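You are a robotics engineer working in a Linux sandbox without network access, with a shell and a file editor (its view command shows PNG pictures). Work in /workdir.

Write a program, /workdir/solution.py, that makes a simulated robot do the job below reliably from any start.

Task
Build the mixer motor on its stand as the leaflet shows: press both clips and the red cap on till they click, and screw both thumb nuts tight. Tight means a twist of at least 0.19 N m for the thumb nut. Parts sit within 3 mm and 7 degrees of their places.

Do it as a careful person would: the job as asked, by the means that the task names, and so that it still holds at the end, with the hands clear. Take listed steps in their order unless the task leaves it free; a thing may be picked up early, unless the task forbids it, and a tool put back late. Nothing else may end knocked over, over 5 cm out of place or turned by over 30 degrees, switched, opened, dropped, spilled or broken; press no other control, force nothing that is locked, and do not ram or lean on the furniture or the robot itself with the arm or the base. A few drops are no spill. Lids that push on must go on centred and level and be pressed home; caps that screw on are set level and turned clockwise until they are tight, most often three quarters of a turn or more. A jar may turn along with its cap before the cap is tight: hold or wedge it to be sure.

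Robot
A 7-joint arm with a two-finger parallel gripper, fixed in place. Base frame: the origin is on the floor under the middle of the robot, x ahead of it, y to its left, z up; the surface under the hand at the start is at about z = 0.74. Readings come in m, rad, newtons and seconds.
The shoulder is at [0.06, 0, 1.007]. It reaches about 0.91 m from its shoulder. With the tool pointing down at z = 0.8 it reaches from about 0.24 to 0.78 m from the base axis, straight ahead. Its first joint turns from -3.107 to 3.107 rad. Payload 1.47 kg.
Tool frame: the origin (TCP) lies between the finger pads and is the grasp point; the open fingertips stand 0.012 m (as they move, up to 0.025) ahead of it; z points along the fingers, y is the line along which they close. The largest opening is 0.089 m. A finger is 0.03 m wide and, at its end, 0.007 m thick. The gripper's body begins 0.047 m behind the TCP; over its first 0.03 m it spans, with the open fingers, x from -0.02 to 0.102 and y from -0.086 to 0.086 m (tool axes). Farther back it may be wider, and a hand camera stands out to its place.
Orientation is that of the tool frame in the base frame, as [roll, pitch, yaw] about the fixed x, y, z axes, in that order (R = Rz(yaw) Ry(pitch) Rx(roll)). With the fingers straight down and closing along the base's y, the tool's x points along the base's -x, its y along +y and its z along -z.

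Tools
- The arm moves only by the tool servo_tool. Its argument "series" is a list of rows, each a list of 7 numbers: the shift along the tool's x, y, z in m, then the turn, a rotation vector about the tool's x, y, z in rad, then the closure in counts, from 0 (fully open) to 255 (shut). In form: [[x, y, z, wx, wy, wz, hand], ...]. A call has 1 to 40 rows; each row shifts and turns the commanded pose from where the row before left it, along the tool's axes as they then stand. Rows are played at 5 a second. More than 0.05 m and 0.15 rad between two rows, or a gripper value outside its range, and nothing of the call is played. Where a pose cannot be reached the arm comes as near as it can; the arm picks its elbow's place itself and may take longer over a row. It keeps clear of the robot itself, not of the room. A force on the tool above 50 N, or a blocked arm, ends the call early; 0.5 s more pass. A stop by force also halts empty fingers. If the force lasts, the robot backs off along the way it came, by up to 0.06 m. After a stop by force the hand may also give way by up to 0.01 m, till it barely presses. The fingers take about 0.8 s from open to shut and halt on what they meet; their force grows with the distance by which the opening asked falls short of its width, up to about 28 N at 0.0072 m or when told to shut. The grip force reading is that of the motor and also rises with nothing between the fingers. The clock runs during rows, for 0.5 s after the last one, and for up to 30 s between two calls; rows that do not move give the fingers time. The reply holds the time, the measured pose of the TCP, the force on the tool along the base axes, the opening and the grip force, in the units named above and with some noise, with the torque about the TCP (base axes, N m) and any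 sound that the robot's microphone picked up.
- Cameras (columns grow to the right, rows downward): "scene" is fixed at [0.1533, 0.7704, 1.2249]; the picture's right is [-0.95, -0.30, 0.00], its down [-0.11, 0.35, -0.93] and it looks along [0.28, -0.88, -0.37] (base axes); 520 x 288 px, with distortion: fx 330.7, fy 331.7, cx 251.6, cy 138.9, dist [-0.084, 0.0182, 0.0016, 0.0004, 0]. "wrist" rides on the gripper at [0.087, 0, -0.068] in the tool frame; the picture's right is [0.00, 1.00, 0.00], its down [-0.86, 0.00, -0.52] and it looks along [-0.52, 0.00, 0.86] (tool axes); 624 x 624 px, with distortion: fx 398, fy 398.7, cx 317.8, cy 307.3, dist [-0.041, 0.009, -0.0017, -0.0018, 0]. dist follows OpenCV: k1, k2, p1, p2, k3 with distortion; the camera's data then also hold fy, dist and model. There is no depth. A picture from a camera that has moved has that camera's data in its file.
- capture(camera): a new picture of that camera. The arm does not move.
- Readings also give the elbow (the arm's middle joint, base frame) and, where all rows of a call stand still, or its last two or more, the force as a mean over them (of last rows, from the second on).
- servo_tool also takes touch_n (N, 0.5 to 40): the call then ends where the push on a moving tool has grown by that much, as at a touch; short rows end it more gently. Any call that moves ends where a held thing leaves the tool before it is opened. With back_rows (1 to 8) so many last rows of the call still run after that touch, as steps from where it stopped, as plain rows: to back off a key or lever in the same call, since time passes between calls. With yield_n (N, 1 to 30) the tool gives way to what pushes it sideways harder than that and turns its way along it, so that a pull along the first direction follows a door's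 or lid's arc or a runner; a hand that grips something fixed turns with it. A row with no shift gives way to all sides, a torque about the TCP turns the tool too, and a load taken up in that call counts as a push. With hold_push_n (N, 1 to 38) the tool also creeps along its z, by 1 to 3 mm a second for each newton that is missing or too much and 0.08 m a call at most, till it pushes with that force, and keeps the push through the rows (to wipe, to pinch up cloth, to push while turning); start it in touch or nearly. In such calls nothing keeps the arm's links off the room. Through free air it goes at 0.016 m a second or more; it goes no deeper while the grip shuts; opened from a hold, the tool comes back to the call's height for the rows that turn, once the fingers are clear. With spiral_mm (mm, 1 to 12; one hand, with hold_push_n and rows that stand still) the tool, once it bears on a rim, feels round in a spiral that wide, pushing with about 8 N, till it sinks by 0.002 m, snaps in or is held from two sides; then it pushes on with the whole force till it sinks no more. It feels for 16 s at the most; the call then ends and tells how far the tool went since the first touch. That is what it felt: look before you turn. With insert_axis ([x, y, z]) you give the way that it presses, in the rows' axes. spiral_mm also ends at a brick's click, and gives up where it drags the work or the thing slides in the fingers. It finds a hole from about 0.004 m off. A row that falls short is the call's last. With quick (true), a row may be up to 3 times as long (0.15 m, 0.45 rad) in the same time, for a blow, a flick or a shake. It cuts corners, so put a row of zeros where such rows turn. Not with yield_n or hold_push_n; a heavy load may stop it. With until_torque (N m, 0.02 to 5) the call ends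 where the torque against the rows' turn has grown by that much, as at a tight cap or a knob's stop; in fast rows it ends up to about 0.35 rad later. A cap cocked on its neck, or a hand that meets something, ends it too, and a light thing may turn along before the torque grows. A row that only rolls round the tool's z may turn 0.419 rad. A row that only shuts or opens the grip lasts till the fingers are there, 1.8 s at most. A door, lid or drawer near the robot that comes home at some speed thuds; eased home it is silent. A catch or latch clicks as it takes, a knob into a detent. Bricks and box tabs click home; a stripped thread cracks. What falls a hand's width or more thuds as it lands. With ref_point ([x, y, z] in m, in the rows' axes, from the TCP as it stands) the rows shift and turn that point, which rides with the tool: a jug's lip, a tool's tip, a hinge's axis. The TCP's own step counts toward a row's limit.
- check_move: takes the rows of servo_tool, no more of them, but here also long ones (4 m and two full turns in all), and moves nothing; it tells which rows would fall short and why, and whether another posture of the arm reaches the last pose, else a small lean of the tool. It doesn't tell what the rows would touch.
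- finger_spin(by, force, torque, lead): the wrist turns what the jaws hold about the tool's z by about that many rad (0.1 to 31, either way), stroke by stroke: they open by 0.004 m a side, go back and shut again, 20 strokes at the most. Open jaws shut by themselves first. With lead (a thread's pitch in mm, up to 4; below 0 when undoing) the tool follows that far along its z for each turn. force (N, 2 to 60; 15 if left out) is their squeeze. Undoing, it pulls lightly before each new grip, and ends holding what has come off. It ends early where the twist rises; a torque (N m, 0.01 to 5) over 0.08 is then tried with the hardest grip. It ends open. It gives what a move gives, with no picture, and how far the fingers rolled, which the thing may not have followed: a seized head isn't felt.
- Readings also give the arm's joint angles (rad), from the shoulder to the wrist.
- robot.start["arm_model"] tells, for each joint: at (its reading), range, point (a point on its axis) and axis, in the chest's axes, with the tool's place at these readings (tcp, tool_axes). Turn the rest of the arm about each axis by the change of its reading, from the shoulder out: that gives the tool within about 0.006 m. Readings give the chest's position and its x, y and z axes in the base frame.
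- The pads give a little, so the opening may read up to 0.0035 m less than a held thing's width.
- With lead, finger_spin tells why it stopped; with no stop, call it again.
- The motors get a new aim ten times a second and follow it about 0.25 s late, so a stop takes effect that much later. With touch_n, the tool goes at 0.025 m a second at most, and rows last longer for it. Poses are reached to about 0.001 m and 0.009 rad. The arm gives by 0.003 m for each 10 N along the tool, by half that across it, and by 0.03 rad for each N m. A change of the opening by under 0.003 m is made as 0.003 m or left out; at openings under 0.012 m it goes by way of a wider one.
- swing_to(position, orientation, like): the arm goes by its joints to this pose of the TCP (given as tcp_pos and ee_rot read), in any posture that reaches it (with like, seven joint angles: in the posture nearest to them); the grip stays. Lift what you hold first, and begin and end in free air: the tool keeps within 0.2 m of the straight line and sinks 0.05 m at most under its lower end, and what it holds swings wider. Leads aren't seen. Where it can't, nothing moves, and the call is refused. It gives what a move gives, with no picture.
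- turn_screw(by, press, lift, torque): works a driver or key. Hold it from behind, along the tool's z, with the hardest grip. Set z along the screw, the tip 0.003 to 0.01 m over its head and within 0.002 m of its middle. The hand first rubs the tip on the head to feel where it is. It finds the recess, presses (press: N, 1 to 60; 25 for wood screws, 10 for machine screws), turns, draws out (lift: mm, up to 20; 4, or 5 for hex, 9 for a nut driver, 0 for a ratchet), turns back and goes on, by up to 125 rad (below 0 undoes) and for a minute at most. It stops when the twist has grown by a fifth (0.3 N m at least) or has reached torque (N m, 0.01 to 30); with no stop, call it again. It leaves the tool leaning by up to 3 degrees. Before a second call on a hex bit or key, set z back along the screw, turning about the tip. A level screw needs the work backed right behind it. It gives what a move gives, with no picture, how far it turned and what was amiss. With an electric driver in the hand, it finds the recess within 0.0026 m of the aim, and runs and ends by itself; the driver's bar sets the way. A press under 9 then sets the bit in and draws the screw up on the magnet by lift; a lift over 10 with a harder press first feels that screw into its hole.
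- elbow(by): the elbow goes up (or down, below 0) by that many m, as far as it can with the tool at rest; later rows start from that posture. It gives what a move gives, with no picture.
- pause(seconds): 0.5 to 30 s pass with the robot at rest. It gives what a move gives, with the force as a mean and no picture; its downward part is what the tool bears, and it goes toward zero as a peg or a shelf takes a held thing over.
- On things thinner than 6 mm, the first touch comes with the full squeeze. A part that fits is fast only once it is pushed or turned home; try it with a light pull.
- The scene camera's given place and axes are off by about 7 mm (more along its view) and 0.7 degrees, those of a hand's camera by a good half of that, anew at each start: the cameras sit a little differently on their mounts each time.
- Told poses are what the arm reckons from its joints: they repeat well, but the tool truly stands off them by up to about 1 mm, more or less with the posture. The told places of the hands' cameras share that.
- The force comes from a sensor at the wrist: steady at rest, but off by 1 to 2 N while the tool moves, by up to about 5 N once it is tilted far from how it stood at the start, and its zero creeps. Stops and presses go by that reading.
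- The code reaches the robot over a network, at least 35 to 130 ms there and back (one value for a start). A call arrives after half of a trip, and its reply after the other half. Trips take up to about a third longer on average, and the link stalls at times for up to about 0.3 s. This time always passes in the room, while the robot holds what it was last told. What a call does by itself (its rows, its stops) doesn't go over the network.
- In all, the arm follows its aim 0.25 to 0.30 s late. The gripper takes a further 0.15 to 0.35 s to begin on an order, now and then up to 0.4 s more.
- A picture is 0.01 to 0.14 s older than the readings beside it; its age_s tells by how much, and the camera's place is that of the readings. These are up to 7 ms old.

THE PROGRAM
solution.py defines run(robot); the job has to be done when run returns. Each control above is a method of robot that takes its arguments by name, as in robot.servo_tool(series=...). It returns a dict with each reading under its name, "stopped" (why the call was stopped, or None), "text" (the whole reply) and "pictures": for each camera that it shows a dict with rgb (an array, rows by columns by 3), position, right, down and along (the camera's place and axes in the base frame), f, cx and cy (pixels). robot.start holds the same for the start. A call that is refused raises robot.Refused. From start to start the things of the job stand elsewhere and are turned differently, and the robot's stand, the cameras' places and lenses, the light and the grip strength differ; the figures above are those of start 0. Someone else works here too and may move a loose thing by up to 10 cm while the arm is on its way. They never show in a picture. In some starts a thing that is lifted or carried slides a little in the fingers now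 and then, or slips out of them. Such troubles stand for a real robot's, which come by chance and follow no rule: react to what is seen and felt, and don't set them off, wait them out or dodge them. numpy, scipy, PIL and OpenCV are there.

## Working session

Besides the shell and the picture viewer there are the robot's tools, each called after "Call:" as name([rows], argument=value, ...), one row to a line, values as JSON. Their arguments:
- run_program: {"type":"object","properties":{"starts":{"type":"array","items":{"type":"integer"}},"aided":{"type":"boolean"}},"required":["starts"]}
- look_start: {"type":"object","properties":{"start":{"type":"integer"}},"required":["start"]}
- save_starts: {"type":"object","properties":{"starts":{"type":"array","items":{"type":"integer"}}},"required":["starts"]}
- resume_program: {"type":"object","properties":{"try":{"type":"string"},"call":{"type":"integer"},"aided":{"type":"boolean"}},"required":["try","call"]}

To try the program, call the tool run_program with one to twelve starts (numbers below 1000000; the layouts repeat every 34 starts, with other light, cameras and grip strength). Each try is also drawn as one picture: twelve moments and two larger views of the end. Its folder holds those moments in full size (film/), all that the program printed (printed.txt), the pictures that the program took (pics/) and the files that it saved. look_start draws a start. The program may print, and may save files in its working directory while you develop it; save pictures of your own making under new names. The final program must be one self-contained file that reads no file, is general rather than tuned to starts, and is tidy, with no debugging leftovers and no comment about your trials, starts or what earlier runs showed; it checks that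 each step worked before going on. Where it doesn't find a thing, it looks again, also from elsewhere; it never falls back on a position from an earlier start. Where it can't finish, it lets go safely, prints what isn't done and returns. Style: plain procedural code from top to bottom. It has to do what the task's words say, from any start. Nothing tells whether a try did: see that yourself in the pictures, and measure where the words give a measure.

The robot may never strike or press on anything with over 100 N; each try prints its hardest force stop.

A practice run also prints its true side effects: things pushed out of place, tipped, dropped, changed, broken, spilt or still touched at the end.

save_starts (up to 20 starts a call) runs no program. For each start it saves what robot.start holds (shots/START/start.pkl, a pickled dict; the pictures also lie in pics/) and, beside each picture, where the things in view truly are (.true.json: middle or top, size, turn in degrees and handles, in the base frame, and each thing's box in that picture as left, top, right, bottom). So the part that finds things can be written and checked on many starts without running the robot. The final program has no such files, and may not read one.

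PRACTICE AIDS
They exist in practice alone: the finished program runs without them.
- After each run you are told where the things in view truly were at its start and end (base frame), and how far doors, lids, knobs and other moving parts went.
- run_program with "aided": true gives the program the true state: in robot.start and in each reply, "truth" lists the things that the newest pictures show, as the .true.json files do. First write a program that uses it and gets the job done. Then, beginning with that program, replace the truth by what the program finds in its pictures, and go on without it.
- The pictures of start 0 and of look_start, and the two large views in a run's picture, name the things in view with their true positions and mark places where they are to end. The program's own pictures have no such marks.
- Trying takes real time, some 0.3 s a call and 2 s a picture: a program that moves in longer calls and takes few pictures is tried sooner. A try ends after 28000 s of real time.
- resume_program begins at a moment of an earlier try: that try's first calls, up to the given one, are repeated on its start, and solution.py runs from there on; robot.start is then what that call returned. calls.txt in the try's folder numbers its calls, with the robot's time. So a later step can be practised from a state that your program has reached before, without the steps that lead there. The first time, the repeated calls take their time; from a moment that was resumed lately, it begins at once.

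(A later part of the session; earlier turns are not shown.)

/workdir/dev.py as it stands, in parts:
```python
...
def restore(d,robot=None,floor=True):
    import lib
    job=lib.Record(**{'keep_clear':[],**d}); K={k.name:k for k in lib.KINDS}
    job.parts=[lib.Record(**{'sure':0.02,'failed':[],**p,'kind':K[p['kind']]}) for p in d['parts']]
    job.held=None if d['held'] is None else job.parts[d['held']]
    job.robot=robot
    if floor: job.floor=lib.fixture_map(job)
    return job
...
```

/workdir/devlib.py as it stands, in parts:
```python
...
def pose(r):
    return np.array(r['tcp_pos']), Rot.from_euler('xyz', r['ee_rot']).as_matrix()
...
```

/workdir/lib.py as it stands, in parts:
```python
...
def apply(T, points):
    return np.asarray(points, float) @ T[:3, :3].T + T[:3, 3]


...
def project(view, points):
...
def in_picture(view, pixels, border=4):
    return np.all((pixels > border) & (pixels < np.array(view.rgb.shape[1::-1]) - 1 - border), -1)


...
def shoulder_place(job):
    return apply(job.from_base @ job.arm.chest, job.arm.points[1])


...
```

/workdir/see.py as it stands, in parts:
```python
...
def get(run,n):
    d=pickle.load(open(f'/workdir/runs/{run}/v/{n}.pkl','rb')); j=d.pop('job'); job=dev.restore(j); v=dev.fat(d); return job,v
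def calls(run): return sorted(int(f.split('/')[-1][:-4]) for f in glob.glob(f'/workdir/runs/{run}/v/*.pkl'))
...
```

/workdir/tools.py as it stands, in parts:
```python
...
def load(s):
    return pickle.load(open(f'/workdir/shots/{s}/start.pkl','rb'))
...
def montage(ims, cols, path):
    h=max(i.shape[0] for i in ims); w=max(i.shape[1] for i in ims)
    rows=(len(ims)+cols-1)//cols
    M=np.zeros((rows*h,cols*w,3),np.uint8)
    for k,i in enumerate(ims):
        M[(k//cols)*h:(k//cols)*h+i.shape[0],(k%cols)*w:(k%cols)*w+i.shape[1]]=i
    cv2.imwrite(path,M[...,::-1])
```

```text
                                                                                                                                                                                                                                                                                                                                                                                                                                                                                                                                                                                                                                                                                                                                                                                                                                                                                                                                                                                                                                                                                                                                                                                                                                                                                                                                                                                                                                                                                                                                                                                                                                                                                                                                                                                                                                                                                  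                                                                                                                                                                                                                                                                                                                                                                                                                                                                                                                                                                                                                                                                                                                .

start 110: the program ran to its end; ended at 928 s after 487 calls; force stops 0; side effects: none; picture: runs/026_start110/film.png
truly, at the start (base frame, m): motor bearing middle [0.473, 0.305, 0.753], turned 174.0 degrees; motor bearing middle [0.489, -0.032, 0.75], turned -107.0 degrees; mixer armature middle [0.452, 0.23, 0.819], turned 87.0 degrees; air baffle middle [0.361, -0.065, 0.755], turned -88.0 degrees; wound stator middle [0.466, -0.207, 0.767], turned -23.0 degrees; insulating collar middle [0.344, -0.299, 0.749], turned 16.0 degrees; brush plate middle [0.64, -0.296, 0.746], turned -59.0 degrees; motor brush middle [0.371, 0.333, 0.757], turned -74.0 degrees; copper choke middle [0.51, 0.082, 0.749], turned -1.0 degrees; motor brush middle [0.391, 0.375, 0.757], turned 168.0 degrees; copper choke middle [0.362, 0.092, 0.749], turned 70.0 degrees; bearing bridge middle [0.309, -0.188, 0.757], turned 77.0 degrees; brush clip middle [0.657, 0.371, 0.746], turned 73.0 degrees; thumb nut middle [0.288, 0.312, 0.754], turned 38.0 degrees; brush clip middle [0.297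, 0.432, 0.746], turned 41.0 degrees; thumb nut middle [0.4, 0.45, 0.754], turned -91.0 degrees
truly, at the end (base frame, m): mixer armature middle [0.455, 0.026, 0.817], turned 58.0 degrees; air baffle middle [0.455, 0.025, 0.777], turned -90.0 degrees; wound stator middle [0.456, 0.025, 0.81], turned -90.0 degrees; insulating collar middle [0.456, 0.025, 0.837], turned 90.0 degrees; brush plate middle [0.456, 0.025, 0.852], turned -90.0 degrees; motor brush middle [0.435, 0.025, 0.859], turned -90.0 degrees; motor brush middle [0.476, 0.025, 0.859], turned 90.0 degrees; bearing bridge middle [0.455, 0.025, 0.867], turned 90.0 degrees; brush clip middle [0.435, 0.025, 0.863], turned 90.0 degrees; thumb nut middle [0.455, 0.063, 0.892], turned 6.0 degrees; brush clip middle [0.477, 0.025, 0.863], turned 90.0 degrees; thumb nut middle [0.455, -0.013, 0.892], turned -123.0 degrees; bearing cap middle [0.455, 0.025, 0.885], turned 32.0 degrees; motor leaflet middle [0.644, 0.005, 0.873], turned -90.0 degrees; motor parts board middle [0.42, 0.27, 0.753], turned -90.0 degrees
                                                                                                                                                                                                                                                                                                                                                                                                                                                                                                                                                                                                                                                                                                                                                                                                                                                                                                                                                                                                                                                                                                                                                                                                                                                                                                                                                          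                                                                                                                                                                                                                                                                                                                                                                                                                                                                                                                                                                                                                                                                                                                                                                                                                                                                                                                                                                                                                                                                                                                                                                                                                                        .

start 107: the program ran to its end; ended at 994 s after 526 calls; force stops 0; side effects: none; picture: runs/026_start107/film.png
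truly, at the start (base frame, m): motor bearing middle [0.566, 0.137, 0.744], turned 72.0 degrees; motor bearing middle [0.105, 0.441, 0.744], turned 81.0 degrees; mixer armature middle [0.436, 0.15, 0.81], turned -116.0 degrees; air baffle middle [0.518, 0.072, 0.755], turned -23.0 degrees; wound stator middle [0.827, 0.151, 0.767], turned -173.0 degrees; insulating collar middle [0.722, -0.052, 0.749], turned 122.0 degrees; brush plate middle [0.739, 0.067, 0.746], turned 122.0 degrees; motor brush middle [0.541, 0.333, 0.748], turned -97.0 degrees; copper choke middle [0.349, 0.406, 0.758], turned -31.0 degrees; motor brush middle [0.347, 0.215, 0.748], turned -51.0 degrees; bearing bridge middle [0.641, 0.186, 0.757], turned 98.0 degrees; brush clip middle [0.272, 0.402, 0.755], turned -9.0 degrees; thumb nut middle [0.153, 0.482, 0.754], turned 122.0 degrees; thumb nut middle [0.498, 0.361, 0.754], turned -94.0 degrees; bearing cap middle [0.445, 0.255, 0.75], turned -58.0 degrees
truly, at the end (base frame, m): air baffle middle [0.516, 0.269, 0.777], turned -45.0 degrees; wound stator middle [0.516, 0.269, 0.81], turned 135.0 degrees; insulating collar middle [0.516, 0.269, 0.837], turned 135.0 degrees; brush plate middle [0.517, 0.269, 0.852], turned 135.0 degrees; motor brush middle [0.532, 0.283, 0.859], turned 135.0 degrees; motor brush middle [0.502, 0.254, 0.859], turned -45.0 degrees; bearing bridge middle [0.517, 0.269, 0.867], turned 135.0 degrees; brush clip middle [0.502, 0.254, 0.863], turned -45.0 degrees; thumb nut middle [0.543, 0.242, 0.892], turned 88.0 degrees; brush clip middle [0.532, 0.284, 0.863], turned 135.0 degrees; thumb nut middle [0.489, 0.296, 0.892], turned -130.0 degrees; bearing cap middle [0.517, 0.269, 0.885], turned -14.0 degrees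; motor leaflet middle [0.664, 0.388, 0.873], turned -45.0 degrees; motor parts board middle [0.318, 0.417, 0.753], turned -45.0 degrees
                                                                                                                                                                                                                                                                                                                                                                                                                                                                                                                                                                                                                                                                                                                                                                                                                                                                                                                                                                                                                                                                                                                                                                                                                                                                                                                                                                                                                                                                                                                                                                                                                                                                                                                                                                                                                                                                                                                                                                                                                                                                                                                                                                                                                                                                                                                                                       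                                                                                                                                                                                                                                           .

start 108: the program ran to its end; ended at 1012 s after 555 calls; force stops 0; side effects: none; picture: runs/026_start108/film.png
truly, at the start (base frame, m): motor bearing middle [0.338, 0.237, 0.744], turned 99.0 degrees; motor bearing middle [0.267, 0.589, 0.753], turned 47.0 degrees; mixer armature middle [0.37, 0.175, 0.81], turned 162.0 degrees; air baffle middle [0.687, -0.032, 0.755], turned -127.0 degrees; wound stator middle [0.629, 0.196, 0.767], turned 104.0 degrees; insulating collar middle [0.535, 0.09, 0.749], turned 86.0 degrees; brush plate middle [0.759, 0.079, 0.746], turned -99.0 degrees; motor brush middle [0.084, 0.493, 0.748], turned 44.0 degrees; copper choke middle [0.383, 0.499, 0.758], turned -42.0 degrees; motor brush middle [0.131, 0.542, 0.748], turned -147.0 degrees; copper choke middle [0.21, 0.324, 0.749], turned -170.0 degrees; bearing bridge middle [0.554, 0.244, 0.757], turned -136.0 degrees; brush clip middle [0.204, 0.602, 0.746], turned 34.0 degrees; thumb nut middle [0.101, 0.426, 0.754], turned -59.0 degrees; brush clip middle [0.337, 0.486, 0.755], turned 70.0 degrees; thumb nut middle [0.477, 0.638, 0.754], turned -13.0 degrees
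truly, at the end (base frame, m): mixer armature middle [0.481, 0.304, 0.817], turned 162.0 degrees; air baffle middle [0.481, 0.304, 0.777], turned -45.0 degrees; wound stator middle [0.481, 0.304, 0.81], turned 135.0 degrees; insulating collar middle [0.481, 0.304, 0.837], turned 135.0 degrees; brush plate middle [0.481, 0.304, 0.852], turned -45.0 degrees; motor brush middle [0.467, 0.29, 0.859], turned 135.0 degrees; bearing bridge middle [0.481, 0.304, 0.867], turned 135.0 degrees; brush clip middle [0.496, 0.319, 0.863], turned -45.0 degrees; thumb nut middle [0.508, 0.277, 0.892], turned -92.0 degrees; brush clip middle [0.466, 0.289, 0.863], turned 136.0 degrees; thumb nut middle [0.454, 0.331, 0.892], turned -42.0 degrees; bearing cap middle [0.481, 0.304, 0.885], turned 150.0 degrees; motor leaflet middle [0.628, 0.423, 0.873], turned -45.0 degrees; motor parts board middle [0.283, 0.453, 0.753], turned -45.0 degrees
                                                                                                                                                                                                                                                                                                                                                                                                                                                                                                                                                                                                                                                                                                                                                                                                                                                                                                                                                                                                                                                                                                                                                                                                                                                                                                                                                                                                                                                                                                                  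                                                                                                                                                                                                                                                                                                                                                                                                                                                                                                                                                                                                                                                                                                                                                                                                                                                                                                                                                                                                                                                                                .

start 109: the program ran to its end; ended at 1298 s after 911 calls; force stops 0; side effects: none; picture: runs/026_start109/film.png
truly, at the start (base frame, m): motor bearing middle [0.382, 0.263, 0.744], turned 122.0 degrees; motor bearing middle [0.39, 0.334, 0.75], turned -78.0 degrees; mixer armature middle [0.089, 0.475, 0.81], turned -123.0 degrees; air baffle middle [0.41, 0.138, 0.755], turned -118.0 degrees; wound stator middle [0.551, 0.236, 0.767], turned 49.0 degrees; insulating collar middle [0.684, 0.051, 0.749], turned -67.0 degrees; brush plate middle [0.587, 0.117, 0.746], turned 32.0 degrees; motor brush middle [0.44, 0.291, 0.754], turned 13.0 degrees; motor brush middle [0.144, 0.621, 0.748], turned 164.0 degrees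; copper choke middle [0.258, 0.716, 0.749], turned -119.0 degrees; bearing bridge middle [0.767, 0.178, 0.757], turned 99.0 degrees; thumb nut middle [0.353, 0.549, 0.754], turned -78.0 degrees; brush clip middle [0.137, 0.511, 0.755], turned -89.0 degrees; thumb nut middle [0.048, 0.527, 0.754], turned 160.0 degrees; bearing cap middle [0.53, 0.32, 0.75], turned -53.0 degrees
truly, at the end (base frame, m): air baffle middle [0.446, 0.34, 0.777], turned -45.0 degrees; wound stator middle [0.445, 0.34, 0.81], turned 135.0 degrees; insulating collar middle [0.445, 0.34, 0.837], turned -45.0 degrees; brush plate middle [0.446, 0.34, 0.852], turned -45.0 degrees; bearing bridge middle [0.446, 0.34, 0.867], turned 135.0 degrees; brush clip middle [0.431, 0.325, 0.863], turned -45.0 degrees; thumb nut middle [0.737, -0.118, 0.753], turned 150.0 degrees; brush clip middle [0.461, 0.355, 0.863], turned -45.0 degrees; thumb nut middle [0.419, 0.366, 0.892], turned 124.0 degrees; bearing cap middle [0.446, 0.34, 0.885], turned -47.0 degrees; motor leaflet middle [0.586, 0.477, 0.873], turned -45.0 degrees; motor parts board middle [0.247, 0.488, 0.753], turned -45.0 degrees
                                                                                                                                                                                                                                                                                                                                                                                                                                                                                                                                                                                                                                                                                                                                                                                                                                                                                                                                                                                                                                                                                                                                                                                                                                                            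                                                                                                                                                                                                                                                                                                                                                                                                                                                                                                                                                                                                                                                                                                                                                                                                                                                                                                                                                                                                                                                                                                                                                                                                                                                                                                                                      .

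start 113: the program ran to its end; ended at 1024 s after 566 calls; force stops 0; side effects: none; picture: runs/026_start113/film.png
truly, at the start (base frame, m): motor bearing middle [0.509, 0.281, 0.75], turned 9.0 degrees; motor bearing middle [0.5, 0.12, 0.744], turned 149.0 degrees; mixer armature middle [0.481, 0.593, 0.81], turned -161.0 degrees; air baffle middle [0.565, 0.024, 0.755], turned -38.0 degrees; wound stator middle [0.673, 0.067, 0.767], turned -18.0 degrees; insulating collar middle [0.733, -0.112, 0.749], turned 106.0 degrees; brush plate middle [0.854, -0.042, 0.746], turned -31.0 degrees; motor brush middle [0.575, 0.107, 0.748], turned 7.0 degrees; copper choke middle [0.267, 0.458, 0.749], turned 4.0 degrees; motor brush middle [0.54, 0.271, 0.748], turned 43.0 degrees; copper choke middle [0.463, 0.274, 0.758], turned -162.0 degrees; bearing bridge middle [0.931, 0.038, 0.757], turned 152.0 degrees; brush clip middle [0.547, 0.439, 0.746], turned -12.0 degrees; thumb nut middle [0.464, 0.195, 0.754], turned 66.0 degrees; brush clip middle [0.419, 0.568, 0.746], turned 130.0 degrees; thumb nut middle [0.313, 0.352, 0.763], turned -32.0 degrees
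truly, at the end (base frame, m): mixer armature middle [0.587, 0.198, 0.817], turned 169.0 degrees; air baffle middle [0.586, 0.198, 0.777], turned -45.0 degrees; wound stator middle [0.588, 0.198, 0.81], turned -45.0 degrees; insulating collar middle [0.588, 0.198, 0.837], turned 135.0 degrees; brush plate middle [0.588, 0.198, 0.852], turned -45.0 degrees; bearing bridge middle [0.588, 0.198, 0.867], turned 135.0 degrees; brush clip middle [0.573, 0.183, 0.863], turned 136.0 degrees; thumb nut middle [0.56, 0.225, 0.892], turned 30.0 degrees; brush clip middle [0.602, 0.213, 0.863], turned 136.0 degrees; thumb nut middle [0.614, 0.171, 0.892], turned -61.0 degrees; bearing cap middle [0.588, 0.198, 0.885], turned 90.0 degrees; motor leaflet middle [0.772, 0.275, 0.873], turned -43.0 degrees; motor parts board middle [0.369, 0.334, 0.753], turned -46.0 degrees
                                                                                                                                                                                                                                                                                                                                                                                                                                                                                                                                                                                                                                                                                                                                                                                                                                                                                                                                                                                                                                                                                                                                                                                                                                                                                                                                                                                                                                                                                                                                                                                    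                                                                                                                                                                                                                                                                                                                                                                                                                                                                                                                                                                                                                                                                                                                                                                                                                                                                                                                                                                                                              .

start 130: the program ran to its end; ended at 1048 s after 574 calls; force stops 0; side effects: none; picture: runs/026_start130/film.png
truly, at the start (base frame, m): motor bearing middle [0.537, 0.089, 0.744], turned 179.0 degrees; motor bearing middle [0.187, 0.367, 0.753], turned -111.0 degrees; mixer armature middle [0.252, 0.21, 0.81], turned 21.0 degrees; air baffle middle [0.513, -0.004, 0.755], turned -55.0 degrees; wound stator middle [0.438, 0.134, 0.767], turned -165.0 degrees; insulating collar middle [0.697, -0.076, 0.749], turned 26.0 degrees; brush plate middle [0.637, 0.059, 0.746], turned 96.0 degrees; motor brush middle [0.563, 0.157, 0.754], turned -135.0 degrees; motor brush middle [0.355, 0.156, 0.748], turned -180.0 degrees; copper choke middle [0.261, 0.445, 0.758], turned 95.0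 degrees; bearing bridge middle [0.834, 0.022, 0.757], turned 120.0 degrees; brush clip middle [0.345, 0.111, 0.746], turned -50.0 degrees; thumb nut middle [0.46, 0.288, 0.754], turned -158.0 degrees; brush clip middle [0.478, 0.517, 0.746], turned -30.0 degrees; thumb nut middle [0.329, 0.235, 0.763], turned 125.0 degrees; bearing cap middle [0.366, 0.295, 0.756], turned -19.0 degrees
truly, at the end (base frame, m): air baffle middle [0.517, 0.198, 0.777], turned -45.0 degrees; wound stator middle [0.516, 0.199, 0.81], turned 135.0 degrees; insulating collar middle [0.517, 0.198, 0.837], turned -45.0 degrees; brush plate middle [0.516, 0.198, 0.852], turned 135.0 degrees; motor brush middle [0.501, 0.184, 0.859], turned 136.0 degrees; bearing bridge middle [0.516, 0.198, 0.867], turned 135.0 degrees; brush clip middle [0.501, 0.184, 0.863], turned -44.0 degrees; thumb nut middle [0.489, 0.225, 0.892], turned 169.0 degrees; brush clip middle [0.531, 0.213, 0.863], turned 135.0 degrees; thumb nut middle [0.543, 0.171, 0.892], turned 97.0 degrees; bearing cap middle [0.516, 0.198, 0.885], turned -19.0 degrees; motor leaflet middle [0.664, 0.317, 0.873], turned -45.0 degrees; motor parts board middle [0.318, 0.346, 0.753], turned -45.0 degrees
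                                                                                                                                                                                                                                                                                                                                                                                                                                                                                                                                                                                                                                                                                                                                                                                                                                                                                                                                                                                                                                                                                                                                                                                                                                                                                                                                                                                                                                                                                                                                                                                                                                                                                                                                                                                                                                                                                                                                                                                                                                                                                                                                                                                                                                                                                                                                                                                                                                                                                                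                                                                                                  .

start 133: the program ran to its end; ended at 1100 s after 593 calls; force stops 0; side effects: none; picture: runs/026_start133/film.png
truly, at the start (base frame, m): motor bearing middle [0.472, 0.245, 0.744], turned 103.0 degrees; motor bearing middle [0.414, 0.472, 0.753], turned 5.0 degrees; mixer armature middle [0.233, 0.452, 0.81], turned 103.0 degrees; air baffle middle [0.608, 0.145, 0.755], turned 113.0 degrees; wound stator middle [0.752, 0.204, 0.767], turned 46.0 degrees; insulating collar middle [0.718, 0.057, 0.749], turned -65.0 degrees; brush plate middle [0.826, -0.001, 0.746], turned -40.0 degrees; motor brush middle [0.46, 0.6, 0.744], turned 174.0 degrees; copper choke middle [0.607, 0.592, 0.749], turned -56.0 degrees; motor brush middle [0.59, 0.42, 0.748], turned -164.0 degrees; copper choke middle [0.493, 0.317, 0.745], turned -138.0 degrees; bearing bridge middle [0.896, 0.161, 0.757], turned -124.0 degrees; brush clip middle [0.341, 0.349, 0.746], turned -131.0 degrees; thumb nut middle [0.552, 0.231, 0.754], turned 32.0 degrees; brush clip middle [0.393, 0.55, 0.755], turned -176.0 degrees; thumb nut middle [0.363, 0.423, 0.763], turned 122.0 degrees
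truly, at the end (base frame, m): mixer armature middle [0.622, 0.304, 0.817], turned 102.0 degrees; air baffle middle [0.622, 0.304, 0.777], turned -45.0 degrees; wound stator middle [0.623, 0.305, 0.81], turned 135.0 degrees; insulating collar middle [0.623, 0.305, 0.837], turned -45.0 degrees; brush plate middle [0.623, 0.304, 0.852], turned -45.0 degrees; motor brush middle [0.637, 0.319, 0.859], turned 135.0 degrees; bearing bridge middle [0.623, 0.304, 0.867], turned -45.0 degrees; brush clip middle [0.608, 0.29, 0.863], turned -45.0 degrees; thumb nut middle [0.595, 0.331, 0.892], turned -3.0 degrees; brush clip middle [0.638, 0.319, 0.863], turned -45.0 degrees; thumb nut middle [0.649, 0.277, 0.892], turned 94.0 degrees; bearing cap middle [0.623, 0.304, 0.885], turned -43.0 degrees; motor leaflet middle [0.77, 0.423, 0.873], turned -45.0 degrees; motor parts board middle [0.424, 0.453, 0.753], turned -45.0 degrees
                                                                                                                                                                                                                                                                                                                                                                                                                                                                                                                                                                                                                                                                                                                                                                                                                                                                                                                                                                                                                                                                                                                                                                                                                                                                                                                                                                                                                                                                                                                     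                                                                                                                                                                                                                                                                                                                                                                                                                                                                                                                                                                                                                                                                                                                                                                                                                                                                                                                                                                                                                                                                             .

start 125: the program ran to its end; ended at 1030 s after 569 calls; force stops 0; side effects: none; picture: runs/026_start125/film.png
truly, at the start (base frame, m): motor bearing middle [0.356, 0.31, 0.753], turned 25.0 degrees; motor bearing middle [0.221, 0.382, 0.753], turned -143.0 degrees; mixer armature middle [0.386, 0.543, 0.81], turned -24.0 degrees; air baffle middle [0.562, 0.011, 0.755], turned 104.0 degrees; wound stator middle [0.845, 0.125, 0.767], turned -85.0 degrees; insulating collar middle [0.653, -0.068, 0.749], turned 14.0 degrees; brush plate middle [0.627, 0.129, 0.746], turned 161.0 degrees; motor brush middle [0.151, 0.342, 0.744], turned -130.0 degrees; copper choke middle [0.565, 0.232, 0.749], turned 179.0 degrees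; motor brush middle [0.465, 0.337, 0.748], turned -124.0 degrees; copper choke middle [0.358, 0.162, 0.749], turned 42.0 degrees; bearing bridge middle [0.462, 0.093, 0.757], turned -149.0 degrees; brush clip middle [0.238, 0.234, 0.746], turned 116.0 degrees; thumb nut middle [0.314, 0.624, 0.754], turned 111.0 degrees; brush clip middle [0.381, 0.136, 0.746], turned 22.0 degrees; thumb nut middle [0.294, 0.572, 0.754], turned 115.0 degrees
truly, at the end (base frame, m): air baffle middle [0.481, 0.233, 0.777], turned 135.0 degrees; wound stator middle [0.481, 0.233, 0.81], turned -45.0 degrees; insulating collar middle [0.481, 0.233, 0.837], turned -45.0 degrees; brush plate middle [0.481, 0.234, 0.852], turned 135.0 degrees; motor brush middle [0.467, 0.219, 0.859], turned -45.0 degrees; bearing bridge middle [0.481, 0.234, 0.867], turned 135.0 degrees; brush clip middle [0.496, 0.249, 0.863], turned -45.0 degrees; thumb nut middle [0.508, 0.206, 0.892], turned 89.0 degrees; brush clip middle [0.466, 0.219, 0.863], turned -45.0 degrees; thumb nut middle [0.454, 0.26, 0.892], turned 87.0 degrees; bearing cap middle [0.481, 0.234, 0.885], turned 85.0 degrees; motor leaflet middle [0.622, 0.365, 0.873], turned -44.0 degrees; motor parts board middle [0.283, 0.382, 0.753], turned -45.0 degrees
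                                                                                                                                                                                                                                                                                                                                                                                                                                                                                                                                                                                                                                                                                                                                                                                                                                                                                                                                                                                                                                                                                                                                                                                                                                                                                                                                                                                                                                                                                                                                                                                                                                                                                                                                                                                                                                                                                                                                                                                                                                                                                                                                                                                                                                                                                                                                                                                                                                                                                                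                                                                                                  .

start 104: the program ran to its end; ended at 1062 s after 506 calls; force stops 0; side effects: none; picture: runs/026_start104/film.png
truly, at the start (base frame, m): motor bearing middle [0.235, 0.42, 0.744], turned -57.0 degrees; motor bearing middle [0.101, 0.489, 0.753], turned 77.0 degrees; mixer armature middle [-0.071, 0.611, 0.81], turned -58.0 degrees; air baffle middle [0.29, 0.312, 0.755], turned -51.0 degrees; wound stator middle [0.42, 0.252, 0.767], turned -130.0 degrees; insulating collar middle [0.375, 0.386, 0.749], turned 84.0 degrees; brush plate middle [0.659, 0.372, 0.746], turned -84.0 degrees; motor brush middle [0.189, 0.38, 0.748], turned 88.0 degrees; copper choke middle [0.135, 0.813, 0.749], turned -107.0 degrees; motor brush middle [0.024, 0.779, 0.748], turned -97.0 degrees; copper choke middle [0.192, 0.468, 0.749], turned -122.0 degrees; bearing bridge middle [0.559, 0.277, 0.757], turned 171.0 degrees; brush clip middle [0.136, 0.518, 0.755], turned -137.0 degrees; thumb nut middle [-0.001, 0.672, 0.763], turned 72.0 degrees; brush clip middle [0.409, 0.467, 0.746], turned -176.0 degrees; thumb nut middle [-0.009, 0.565, 0.754], turned -39.0 degrees
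truly, at the end (base frame, m): mixer armature middle [0.304, 0.481, 0.817], turned -58.0 degrees; air baffle middle [0.304, 0.481, 0.777], turned 135.0 degrees; wound stator middle [0.304, 0.481, 0.81], turned 135.0 degrees; insulating collar middle [0.304, 0.481, 0.837], turned 135.0 degrees; brush plate middle [0.304, 0.481, 0.852], turned -45.0 degrees; bearing bridge middle [0.304, 0.48, 0.867], turned 135.0 degrees; brush clip middle [0.319, 0.496, 0.863], turned 135.0 degrees; thumb nut middle [0.331, 0.454, 0.892], turned 46.0 degrees; brush clip middle [0.289, 0.467, 0.863], turned 135.0 degrees; thumb nut middle [0.277, 0.508, 0.892], turned -78.0 degrees; bearing cap middle [0.304, 0.48, 0.885], turned 113.0 degrees; motor leaflet middle [0.453, 0.604, 0.873], turned -46.0 degrees; motor parts board middle [0.106, 0.629, 0.753], turned -45.0 degrees
                                                                                                                                                                                                                                                                                                                                                                                                                                                                                                                                                                                                                                                                                                                                                                                                                                                                                                                                                                                                                                                                                                                                                                                                                                                                                                                                                                                                                                                                                                                                                                                    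                                                                                                                                                                                                                                                                                                                                                                                                                                                                                                                                                                                                                                                                                                                                                                                                                                                                                                                                                                                                              .
```

```bash
cd /workdir; W=800 python sm.py 026 | grep -v '^$'
```

```text
026_start104 [] |2 baffl@74 yield@93:-1.37 |3 stato@98 yield@117:-1.23 |4 colla@122 yield@142:0.87  |5 plate@147 hold[0.65, 0.0, 2.06, 0.02, -0.47, -0.3, -0.01] yield@169:27.73 hold[0.62, 0.65, 0.5, -0.03, -0.56, -2.16, -0.04] yield@176:41.28 spiral@177:[ 1.09 -0.09 2.28] insp@182:0.57/0.71 T[0.7, -0.6, -0.3] |9 brush@255>rest brush@275 |10 clip@300 pressT16 |11 clip@336 pressT16 |12 bridg@374 yield@393:2.08  resync@396:[-0.92 -0.07 -3.47 |14 cap@422 pressT-0 |15 nut@447 yield@465:-0.36 spin20z185 spin15z183 spin4z182 spin6z180 spin0z180 |16 nut@475 yield@493:-0.27 spin17z186 spin16z184 spin5z182 END 17 1062s 
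026_start107 [] |0 brush@21>rest beari@39 |2 baffl@92 !the air baffle is no longer where it was. baffl@102 |3 stato@125 yield@143:-1.76 |5 plate@171 yield@190:2.59  |7 choke@219 yield@238:0.4 F resync@241:[-0.14 0.28 -2.5 ] |9 brush@267 yield@286:-0.67 |10 clip@291 pressT13 |11 clip@326>rest(c27 L50>50) clip@357 pressT14 |14 cap@435 yield@455:0.01  pressT8 resync@465:[ 0.78 0.35 -1.8 ] |15 nut@468 yield@488:-0.0  spin20z186 spin16z184 spin2z184 |16 nut@496 yield@514:0.46  spin17z186 spin16z184 spin5z184 END 17 994s 
026_start108 [] |2 baffl@69 yield@89:-0.99 |3 stato@94 yield@113:-1.17 |4 colla@118 yield@136:1.25  |5 plate@141 !the brush plate is no longer where it was. plate@156 |10 clip@276 pressT15 |11 clip@312>rest(c13 L50>40) clip@333>rest(c14 L55>35) clip@357 pressT15 |14 cap@440 pressT9 |15 nut@473>rest nut@499 yield@517:-0.21 spin21z186 spin16z184 spin2z184 |16 nut@525 yield@543:-0.16 spin18z186 spin16z184 spin5z184 END 17 1012s 
026_start109 ['brush'] |0 beari@40(c14 L0>0) !the bearing has slipped. beari@65 |3 stato@141 yield@161:-0.27 resync@164:[-0.99 -0.28 -1.94 |4 colla@167 yield@185:0.88  resync@188:[ 0.14 -0.28 -3.3  |5 plate@191 yield@211:1.71  |6 choke@216 insp@239:0.47/0.58 T[0.9, 0.3, 0.4] |8 brush@265 !the brush is no longer where it was. brush@303 !the brush is no longer where it was. brush@339 |10 clip@390>rest clip@411 pressT16 |11 clip@447 pressT15 |13 beari@504 insp@526:0.79/0.79 T[-0.1, -0.4, -0.1, 180.0] |14 cap@526 cap@534 pressT8 |15 nut@569>rest !the thumb nut has slipped. nut@588>rest nut@593>rest !a pose is out of reach. nut@598>rest nut@618>rest !the thumb nut has slipped. nut@653 yield@672:-0.89 spin18z185 spin16z183 spin4z184 |16 !the thumb nut was not found. END 16 1298s 
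026_start110 [] |5 plate@145 !the brush plate is no longer where it was. resync@157:[ 1.33 -0.68 -1.48 plate@164 yield@184:2.18  insp@189:0.51/0.65 T[0.0, 0.2, 0.4] |8 brush@236 insp@259:0.65/0.8 T[0.0, 0.8, 1.1] |10 clip@284 pressT16 |11 clip@322 pressT15 |14 cap@399 pressT13 |15 nut@431 yield@449:0.19  spin21z184 spin16z182 spin2z182 |16 nut@457 yield@475:-0.5  spin17z185 spin16z182 spin6z180 END 17 928s 
026_start113 [] |0 beari@23(c16 L30>64) ?[36] REFUSED swing_to it found no way there; nothing moved |7 choke@201 !the choke is no longer where it was. choke@215 |8 brush@238 brush@246(c15 L25>65) ?[259] REFUSED swing_to it found no way there; nothing moved |10 clip@299 pressF25 pressT14 |11 clip@368 ?[382] REFUSED swing_to it found no way there; nothing moved pressT14 |12 bridg@408>rest(c20 L55>55) bridg@431 |14 cap@478 pressT11 |15 nut@510 yield@528:-0.31 spin17z183 spin16z181 spin5z180 |16 nut@536 yield@553:0.27  spin18z186 spin16z183 spin4z182 END 17 1024s 
026_start125 [] |0 beari@21 !the bearing is no longer where it was. beari@37 |1 armat@65 yield@86:0.1 F resync@89:[-0.21 -0.21 -1.7  |3 stato@115(c13 L30>30) |9 brush@259>rest brush@265>rest brush@284>rest(c16 L55>35) brush@305 !the brush is no longer where it was. brush@317>rest(c16 L60>30) brush@336 insp@362:0.78/0.8 T[0.1, 1.1, 0.9, 180.0] |10 clip@362 pressT14 |11 clip@396 pressT16 |14 cap@477 hold[0.34, 0.53, -0.26, -0.07, 0.64, -7.77, -0.03] pressT9 |15 nut@510 yield@530:-0.55 spin17z186 spin16z183 spin6z182 |16 nut@538 yield@557:-0.04 spin17z186 spin16z183 spin6z183 END 17 1030s 
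026_start130 [] |0 choke@25>rest beari@45 |4 colla@145 yield@163:1.17  resync@166:[-0.5 -1.63 -2.4 ] |5 plate@169 yield@188:2.43  insp@193:0.58/0.68 T[-0.7, 0.9, 0.4] |8 brush@240 !the brush has slipped. brush@265>rest(c17 L60>30) brush@284 |10 clip@334 pressT13 |11 clip@368>rest clip@390 pressT16 |12 bridg@426 !the bridge has slipped. bridg@443 |14 cap@488 pressT11 |15 nut@518 yield@536:-0.11 spin16z184 spin16z182 spin5z181 |16 nut@545 yield@562:0.18  spin17z185 spin16z182 spin5z181 END 17 1048s 
026_start133 [] |0 choke@25>rest(c20 L45>45) beari@44 |1 armat@71 hold[0.31, 0.5, 0.66, -0.07, 6.88, -0.24, -0.0] |4 colla@145 hold[0.34, 0.43, 0.51, -0.05, -0.57, -0.39, 5.46] |5 plate@167 insp@190:0.46/0.62 T[0.7, -1.0, -0.5] |7 choke@215>rest(c16 L45>45) ?[232] REFUSED swing_to it found no way there; nothing moved choke@244 |8 brush@269 insp@294:0.7/0.82 T[-0.0, -0.9, 0.3] |9 brush@294>rest(c13 L35>32) brush@314>rest(c16 L60>30) !the brush is no longer where it was. brush@327>rest(c16 L60>30) brush@346 insp@372:0.66/0.66 T[0.0, -1.1, 0.3, 180.0] |10 clip@372 pressT16 |11 clip@411 pressT15 |14 cap@499 yield@520:0.26  pressT11 |15 nut@537 yield@556:-0.25 spin20z183 spin16z181 spin3z180 |16 nut@564 yield@581:-0.27 spin19z185 spin16z181 spin3z181 END 17 1100s 
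026_start134 [] |2 baffl@71 yield@90:-1.3  |4 colla@118 yield@136:1.34  |5 plate@142 yield@161:2.19  |6 choke@166>rest choke@186(c16 L60>30) ?[199] REFUSED swing_to it found no way there; nothing moved yield@208:-1.36 insp@215:0.6/0.65 T[-0.7, -0.7, 1.0, 180.0] |10 clip@286 ?[299] REFUSED swing_to it found no way there; nothing moved lift@306:0 !there is no room for the hand to set the clip  ?[310] REFUSED swing_to it found no way there; nothing moved clip@327(c14 L25>65) pressT15 |11 clip@365 pressT16 |12 bridg@404 yield@422:1.52  |14 cap@450 hold[0.33, 0.53, -0.68, 0.07, -0.58, -6.73, 0.05] yield@470:2.18  pressF32 resync@506:[ 0.78 -0.49 -4.3  pressT11 |15 nut@528 yield@545:0.24  spin17z185 spin16z183 spin5z182 |16 nut@554 yield@574:-0.0  spin18z185 spin16z183 spin5z182 END 17 1005s 
026_start136 [] |5 plate@142 insp@167:0.6/0.68 T[0.3, -0.1, -0.1] |10 clip@260 pressT16 |11 clip@295>rest clip@313>rest(c14 L55>35) ?[325] REFUSED swing_to it found no way there; nothing moved clip@333 pressT15 |14 cap@415 yield@434:0.48  pressT11 |15 nut@447>rest(c15 L55>35) nut@468 yield@488:-0.39 spin19z185 spin16z183 spin5z182 spin4z182 |16 nut@497>rest hold[0.16, 0.58, 2.55, 0.03, 1.73, 2.36, 0.16] nut@514 yield@532:-0.25 spin19z184 spin16z181 spin5z180 END 17 1088s 
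026_start137 [] |2 baffl@72 yield@91:-2.1  |5 plate@141 insp@167:0.49/0.68 T[-0.8, 0.1, 0.1] |8 brush@215>rest(c16 L60>30) !the brush is no longer where it was. brush@229>rest(c15 L60>29) brush@248 insp@274:0.54/0.6 T[0.6, 0.9, 0.9, 180.0] |10 clip@297 pressT15 |11 clip@333 pressT16 |12 bridg@370 !the bridge is no longer where it was. bridg@386 yield@404:2.5 T |14 cap@441 yield@460:3.02  pressT11 |15 nut@476 yield@493:-0.07 spin16z184 spin16z181 spin7z181 |16 nut@501 yield@518:-0.71 spin20z184 spin16z180 spin2z180 END 17 975s 
```

```bash
cd /workdir && sed -n '/checkpoint 15/,/checkpoint 16/p' runs/026_start109/printed.txt | cut -c1-190 | head -44; echo; sed -n '/checkpoint 10/,/no room/p' runs/026_start134/printed.txt | cut -c1-170; sed -n 296,306p runs/026_start134/log.txt | sed 's/F=.*q=/q=/' | cut -c1-170
```

```text
== checkpoint 15 at call 569
[569 718s] PLAN thumb nut 7.71 w 25.4 lean 0 27 lift 0.0 [207.86 -36.35   5.63]
[573 726s] refit 0.62 [0.65 0.5 ] [-213.96   82.92   15.  ] 95.12 T[1.1,-0.5,-1.6] tilt96
[576 729s] refit 0.62 [0.68 5.55] [-213.73   82.94   15.06] 90.0 T[0.9,-0.5,-1.7] tilt96
[579 733s] grip 26.0 25.4 27.9 [0.6 0.4 0.5] [-0.18  0.2   0.04]
   [580] servo_tool {'stopped in row 3': 'the held thing left the tool; the commanded pose is now the measured one'}
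Trying again: the thumb nut has slipped.
[588 746s] find thumb nut [0.58] [[-297.0, 79.0, 16.0]]
[588 746s] PLAN thumb nut 9.06 w 25.4 lean 10 23 lift 0.0 [207.86 -36.35   5.63]
[593 753s] refit 0.53 [ 1.38 11.54] [-297.31   79.69   15.21] 90.0 T[1.,-0.1,-1.8] tilt97
[593 753s] PLAN thumb nut 7.07 w 25.4 lean 10 11 lift 0.0 [207.86 -36.35   5.63]
[596 755s] refit 0.65 [0.44 5.91] [-297.63   79.98   15.22] 95.83 T[1.3,-0.4,-1.8] tilt97
Trying again: a pose is out of reach.
[598 758s] PLAN thumb nut 7.96 w 25.4 lean 10 17 lift 0.0 [207.86 -36.35   5.63]
[601 760s] refit 0.65 [0.28 0.21] [-297.51   79.74   15.28] 96.03 T[1.2,-0.1,-1.9] tilt97
[604 763s] refit 0.68 [0.4  0.51] [-297.33   79.73   15.26] 96.34 T[1.,-0.1,-1.9] tilt97
[607 767s] grip 25.5 25.4 28.1 [0.4 0.9 0.8] [ 0.89 -0.62  0.11]
[614 779s] hold 0.59 0.0 [ 0.37 -0.02  0.04] [0.1  0.03] T[-0.4,-0.8,-1.5] tilt69
[616 781s] set 1.03 True [0.4  0.35] [208.31 -36.09   6.62]
[618 783s] PLAN thumb nut 7.6 w 25.4 lean 35 34 lift 0.0 [202. -48.   0.]
[623 794s] refit 0.79 [2.36 3.07] [204.01 -49.25  10.72] 68.69 T[-0.4,0.7,-0.3] tilt69
[626 797s] refit 0.71 [2.14 3.49] [203.87 -48.86  10.15] 68.69 T[-0.3,0.3,0.2] tilt69
[629 802s] grip 25.3 25.4 28.3 [0.2 0.6 0.2] [-0.31 -0.6  -0.25]
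Trying again: the thumb nut has slipped.
[640 819s] find thumb nut [] []
[653 834s] find thumb nut [] []
[653 834s] PLAN thumb nut 1.58 w 25.4 lean 0 0 lift 0.0 seat
[656 840s] refit 0.77 [1.17 0.  ] [-412.31 -148.33   14.08] 0.0 T[-0.7,-0.4,-0.7]
[659 842s] refit 0.7 [0.94 0.  ] [-412.5  -148.53   14.24] 0.0 T[-0.5,-0.2,-0.9]
[662 846s] grip 26.0 25.4 27.5 [-0.1  0.9  0.3] [0.44 0.21 0.46]
[669 853s] hold 0.6 0.0 [ 0.04  0.   -0.33] [-0.05 -0.  ] T[0.3,-0.8,-1.,]
[669 853s] host 0.62 [ 0.18  0.13 -0.24] 0.0
[671 856s] set -0.89 True [ 0.22 -0.28] [-37.63  -0.28 144.38]
[672 857s] yield -0.89 False [ 0.22 -0.28] [-0.2  0.2  2.4]
[673 920s] spin 18.5 [-37.39  -0.08 184.68] None
[674 983s] spin 15.53 [-37.75  -0.01 183.38] None
[675 1018s] spin 4.05 [-37.6   -0.58 183.88] the twist at the wrist rose to the torque asked for
[680 1021s] host 0.69 [ 0.7  -0.57 -0.69] -0.0
[680 1021s] inspect 0.77 0.77 [-0.17  0.27  0.69] 0.83 true T[1.2,-0.4,-0.1]
== checkpoint 16 at call 680

== checkpoint 10 at call 286
[286 377s] PLAN clip 11.34 w 17.6 lean 50 40 lift 0.0 seat
[290 383s] refit 0.72 [0.23 0.32] [-35.85 -65.29   6.4 ] 90.0 T[-0.3,-0.5,-0.4] tilt90
[293 386s] refit 0.67 [0.44 0.99] [-35.52 -65.49   6.77] 90.0 T[-0.6,-0.3,-0.8] tilt90
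[296 390s] grip 17.6 17.6 27.6 [-1.6 -0.8 -2.8] [-0.47 -0.16 -0.66]
[299] REFUSED swing_to it found no way there; nothing moved
[306 402s] hold 0.68 0.0 [-0.7   0.29  0.04] [ 0.17 -0.03] T[-0.2,-1.4,-1.2]
[306 402s] host 0.66 [0.06 0.05 1.51] 0.11
[306 402s] lift 0
Trying again: there is no room for the hand to set the clip down.
[297] servo_tool 3  t=391.3 rt=664 p=[0.4016, 0.2715, 0.8087] q=[0.288, 0.403, 0.106, 2.822, -0.489, -0.925, -0.096] 
[298] servo_tool 4  t=392.9 rt=667 p=[0.4023, 0.2712, 0.9799] q=[0.169, -0.225, 0.049, 2.592, -1.635, -0.541, 1.141] 
[300] servo_tool 24  t=398.4 rt=675 p=[0.433, 0.2984, 0.9793] q=[0.785, -0.309, -0.093, 2.641, 0.26, 0.117, 2.803] 
[301] servo_tool 2  t=399.3 rt=676 p=[0.4331, 0.2985, 0.9796] q=[0.785, -0.309, -0.093, 2.639, 0.258, 0.119, 2.803] {'mean force': [-1.33, -0.69, -2.88]}
[302] servo_tool 1  t=400.1 rt=677 p=[0.4336, 0.2986, 0.9634] q=[0.831, -0.272, -0.126, 2.656, 0.3, 0.061, 2.765] 
[303] capture
[304] servo_tool 2  t=401.2 rt=680 p=[0.4512, 0.2734, 0.9631] q=[0.904, -0.283, -0.269, 2.651, 0.367, 0.077, 2.625] 
[305] servo_tool 2  t=402.2 rt=681 p=[0.4511, 0.2733, 0.8998] q=[1.817, -0.211, -1.1, 2.67, 0.688, -0.175, 2.297] 
[306] capture
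[307] pause  {'seconds': 1} t=404.0 rt=686 p=[0.451, 0.2734, 0.9] q=[1.813, -0.211, -1.096, 2.67, 0.686, -0.171, 2.299] {'mean force': [-1.45, -0.42, -2.66]}
[308] servo_tool 2  t=405.0 rt=687 p=[0.4506, 0.2733, 0.9212] q=[1.319, -0.197, -0.613, 2.66, 0.696, -0.07, 2.323] 
```

```bash
cd /workdir && for r in 107 108 109 110 113 125 133 137; do grep -B3 -A2 "no longer" runs/026_start$r/printed.txt | grep -E "refit|find|forget|longer" | cut -c1-140 | sed "s/^/$r /"; done
```

```text
107 [95 159s] refit 0.15 [4.35 0.05] [ 138.62 -133.38   15.02] 0.0 T[54.9,2.5,0.4]
107 Trying again: the air baffle is no longer where it was.
107 [102 170s] find air baffle [0.   0.   0.71] [[194.0, -131.0, 16.0]]
108 [144 206s] refit 0.74 [1.41 0.06] [355.82  38.64   6.15] 0.0 T[-1.1,0.1,0.2]
108 [148 212s] refit 0.39 [1.41 0.06] [355.83  38.63   6.15] 0.0 T[2.3,96.9,0.2]
108 Trying again: the brush plate is no longer where it was.
108 [156 224s] find brush plate [0.75] [[359.0, 135.0, 6.0]]
109 [270 370s] refit 0.35 [0.21 1.41] [ 30.37 -38.18  13.99] 0.0 T[0.7,-0.4,-0.6]
109 Trying again: the brush is no longer where it was.
109 [281 384s] find brush [0.   0.46 0.   0.   0.  ] [[30.0, -39.0, 14.0]]
109 [289 396s] find brush [0.43 0.   0.   0.   0.  ] [[30.0, -38.0, 14.0]]
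109 [303 414s] find brush [0.66] [[30.0, -38.0, 14.0]]
109 [307 424s] refit 0.32 [0.55 1.91] [ 30.22 -37.71  14.  ] 0.0 T[0.8,-0.9,-0.6]
109 Trying again: the brush is no longer where it was.
109 [317 436s] find brush [0.   0.36 0.   0.   0.  ] []
109 [325 448s] find brush [0.46 0.   0.   0.   0.  ] [[30.0, -39.0, 14.0]]
110 [149 219s] refit 0.54 [5.16 0.71] [321.64 180.4    5.67] 0.0 T[1.7,-3.7,0.5]
110 [152 223s] refit 0.38 [6.46 0.22] [322.11 179.1    5.97] 0.0 T[9.1,-58.4,,0.1]
110 Trying again: the brush plate is no longer where it was.
110 [164 244s] find brush plate [0.73] [[330.0, 121.0, 6.0]]
113 [204 284s] refit 0.71 [0.38 1.8 ] [-410.26  -40.79    9.26] 1.8 T[-0.7,-1.1,-0.1]
113 [207 287s] refit 0.34 [0.39 0.  ] [-410.33  -40.66    9.01] 0.0 T[-9.8,27.8,0.1]
113 Trying again: the choke is no longer where it was.
113 [215 299s] find choke [0.68] [[-419.0, -13.0, 10.0]]
125 [25 57s] refit 0.77 [0.41 0.  ] [-142.85  -33.74   13.49] 0.0 T[0.2,0.1,-0.6]
125 [28 62s] refit 0.4 [0.4 0. ] [-142.85  -33.75   13.5 ] 0.0 T[-46.5,36.8,-0.6]
125 Trying again: the bearing is no longer where it was.
125 [37 74s] find bearing [0.82] [[-190.0, 3.0, 13.0]]
125 [310 413s] refit 0.02 [3.24 1.34] [200.3  -50.75   8.  ] 0.0 T[7.1,11.3,-4.1] tilt90
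125 Trying again: the brush is no longer where it was.
125 [317 423s] find brush [0.74] [[208.0, -40.0, 4.0]]
133 [319 470s] refit 0.39 [1.49 0.  ] [154.57 -38.63   3.95] 90.0 T[-0.5,-1.6,-0.7] tilt90
133 Trying again: the brush is no longer where it was.
133 [327 482s] find brush [0.72] [[154.0, -38.0, 4.0]]
137 [219 285s] refit 0.51 [0.63 0.45] [ 115.25 -117.72    3.99] 90.0 T[0.4,-0.4,-0.1] tilt90
137 [221 288s] refit 0.4 [0.55 0.21] [ 115.29 -117.79    4.06] 90.0 T[0.4,-0.4,-0.2] tilt90
137 Trying again: the brush is no longer where it was.
137 [229 299s] find brush [0.72] [[116.0, -118.0, 6.0]]
137 [375 486s] refit 0.67 [0.61 0.03] [349.82  73.75  16.35] 0.0 T[-0.5,-1.4,0.5]
137 [379 489s] refit 0.35 [0.62 0.03] [349.82  73.76  16.34] 0.0 T[-26.8,-94.,,0.5]
137 Trying again: the bridge is no longer where it was.
137 [386 499s] find bridge [0.7] [[323.0, -20.0, 16.0]]
```

```bash
cd /workdir && cat > t49.py <<'E'
from see import *
import dev
job=dev.restore(pickle.load(open('runs/026_start109/cp_16.pkl','rb'))[1])
c=apply(job.from_base,(737,-118,753)); print(c, shoulder_place(job))
best=[]
for n in calls('026_start109'):
    if n>630:
        j,v=get('026_start109',n)
        if in_picture(v,project(v,c),10): best.append((np.linalg.norm(v.pose[:3,3]-c),n,v))
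best.sort(key=lambda b:b[0]); print([b[1] for b in best])
ims=[cv2.resize(b[2].rgb,(400,400)) for b in best[:2]]
ims.append(cv2.resize(cv2.imread(sorted(glob.glob('runs/026_start109/film/*.png'))[-1])[...,::-1],(400,400)))
montage(ims,3,'tmp/see.png')
E
python t49.py
```

```text
[ 530.23805447 -117.91653949   12.38147859] [ -32.03057035 -513.02030442  266.18149532]
[721, 873, 798, 771, 847, 695, 651, 723, 875]
```

View /workdir/tmp/see.png

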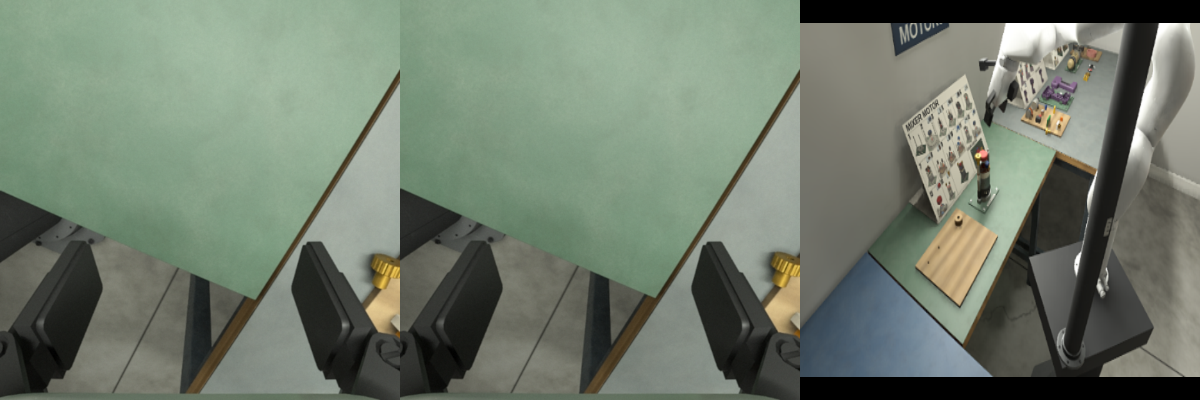

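```bash
cd /workdir && for r in 134 125; do sed -n '/checkpoint 14/,/checkpoint 15/p' runs/026_start$r/printed.txt | cut -c1-150; done; python see.py 026_start134 468:cap 468:cap- 026_start133 319:brush:25 026_start137 221:brush:25 026_start109 270:brush:25 307:brush-:25
```

```text
== checkpoint 14 at call 450
[450 564s] PLAN red cap 2.42 w 40 lean 10 12 lift 0.0 seat
[453 570s] refit 0.74 [0.83 2.91] [-368.94 -147.51   11.33] 24.54 T[0.,-0.7,0.6] tilt17
[456 572s] refit 0.71 [0.67 2.45] [-368.94 -147.61   11.5 ] 23.87 T[0.,-0.6,0.5] tilt17
[459 577s] grip 40.0 40 27.6 [ 0.3 -0.3 -1.2] [0.1  0.21 0.07]
[466 585s] hold 0.33 0.53 [-0.68  0.07 -0.58] [-6.73  0.05] T[0.6,0.,0.9] tilt5
[466 585s] host 0.65 [0.28 0.01 1.39] 0.0
[469 588s] set 3.18 True [-0.44  0.12] [ -0.07   0.11 143.08]
[470 589s] yield 2.18 False [-0.09  0.75] [-0.3 -0.8  5.9]
[502 614s] press False 27.6 [-12.5 -10.1  32. ] [  1.13   1.14 -11.9 ]
[506 619s] resync [ 0.78 -0.49 -4.3 ] 0.13
[510 621s] host 0.67 [-0.67 -0.39  0.94] -0.0
[510 621s] inspect 0.75 0.75 [0.2  0.13 0.05] 0.57 true T[-1.,-0.6,1.,]
   [522] servo_tool {'heard': 'snap'}
[522 634s] press True 9.2 [-2.  -1.9 10.8] [-0.15  1.63 -1.2 ]
[528 638s] host 0.68 [-0.84  0.12  0.06] -0.0
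[528 638s] inspect 0.77 0.77 [ 0.11  0.11 -0.53] 1.1 true T[-1.,-0.6,-0.,]
== checkpoint 15 at call 528
== checkpoint 14 at call 477
[477 599s] PLAN red cap 1.67 w 40 lean 10 12 lift 0.0 seat
[480 602s] refit 0.72 [1.55 1.28] [-393.62 -114.75   10.96] 22.59 T[-1.3,-0.7,-0.,] tilt14
[484 606s] refit 0.69 [1.29 0.99] [-394.01 -114.92   11.32] 20.53 T[-0.9,-0.5,-0.4] tilt14
[487 611s] grip 39.6 40 23.9 [0.7 0.4 0.1] [ 0.21  0.26 -0.05]
[494 619s] hold 0.34 0.53 [-0.26 -0.07  0.64] [-7.77 -0.03] T[1.4,0.4,0.2] tilt7
[494 619s] host 0.61 [-0.52  0.35  0.67] -0.0
[496 622s] set 0.38 True [-0.11  0.34] [ -0.65   0.65 139.56]
   [503] servo_tool {'heard': 'snap'}
[503 628s] press True 7.6 [-2.3 -2.   9.2] [ 0.24  0.13 -2.1 ]
[510 633s] host 0.58 [-0.26  0.26  0.13] -0.0
[510 633s] inspect 0.67 0.67 [ 0.26  0.02 -0.24] 0.83 true T[-0.5,1.2,-0.1]
== checkpoint 15 at call 510Traceback (most recent call last):
  File "/workdir/see.py", line 10, in <module>
    a=a.split(':'); job,v=get(run,int(a[0])); what=a[1] if len(a)>1 else 'raw'
                          ~~~^^^^^^^^^^^^^^^
  File "/workdir/see.py", line 4, in get
    d=pickle.load(open(f'/workdir/runs/{run}/v/{n}.pkl','rb')); j=d.pop('job'); job=dev.restore(j); v=dev.fat(d); return job,v
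                  ~~~~^^^^^^^^^^^^^^^^^^^^^^^^^^^^^^^^^^^^^^^
FileNotFoundError: [Errno 2] No such file or directory: '/workdir/runs/026_start134/v/468.pkl'
```

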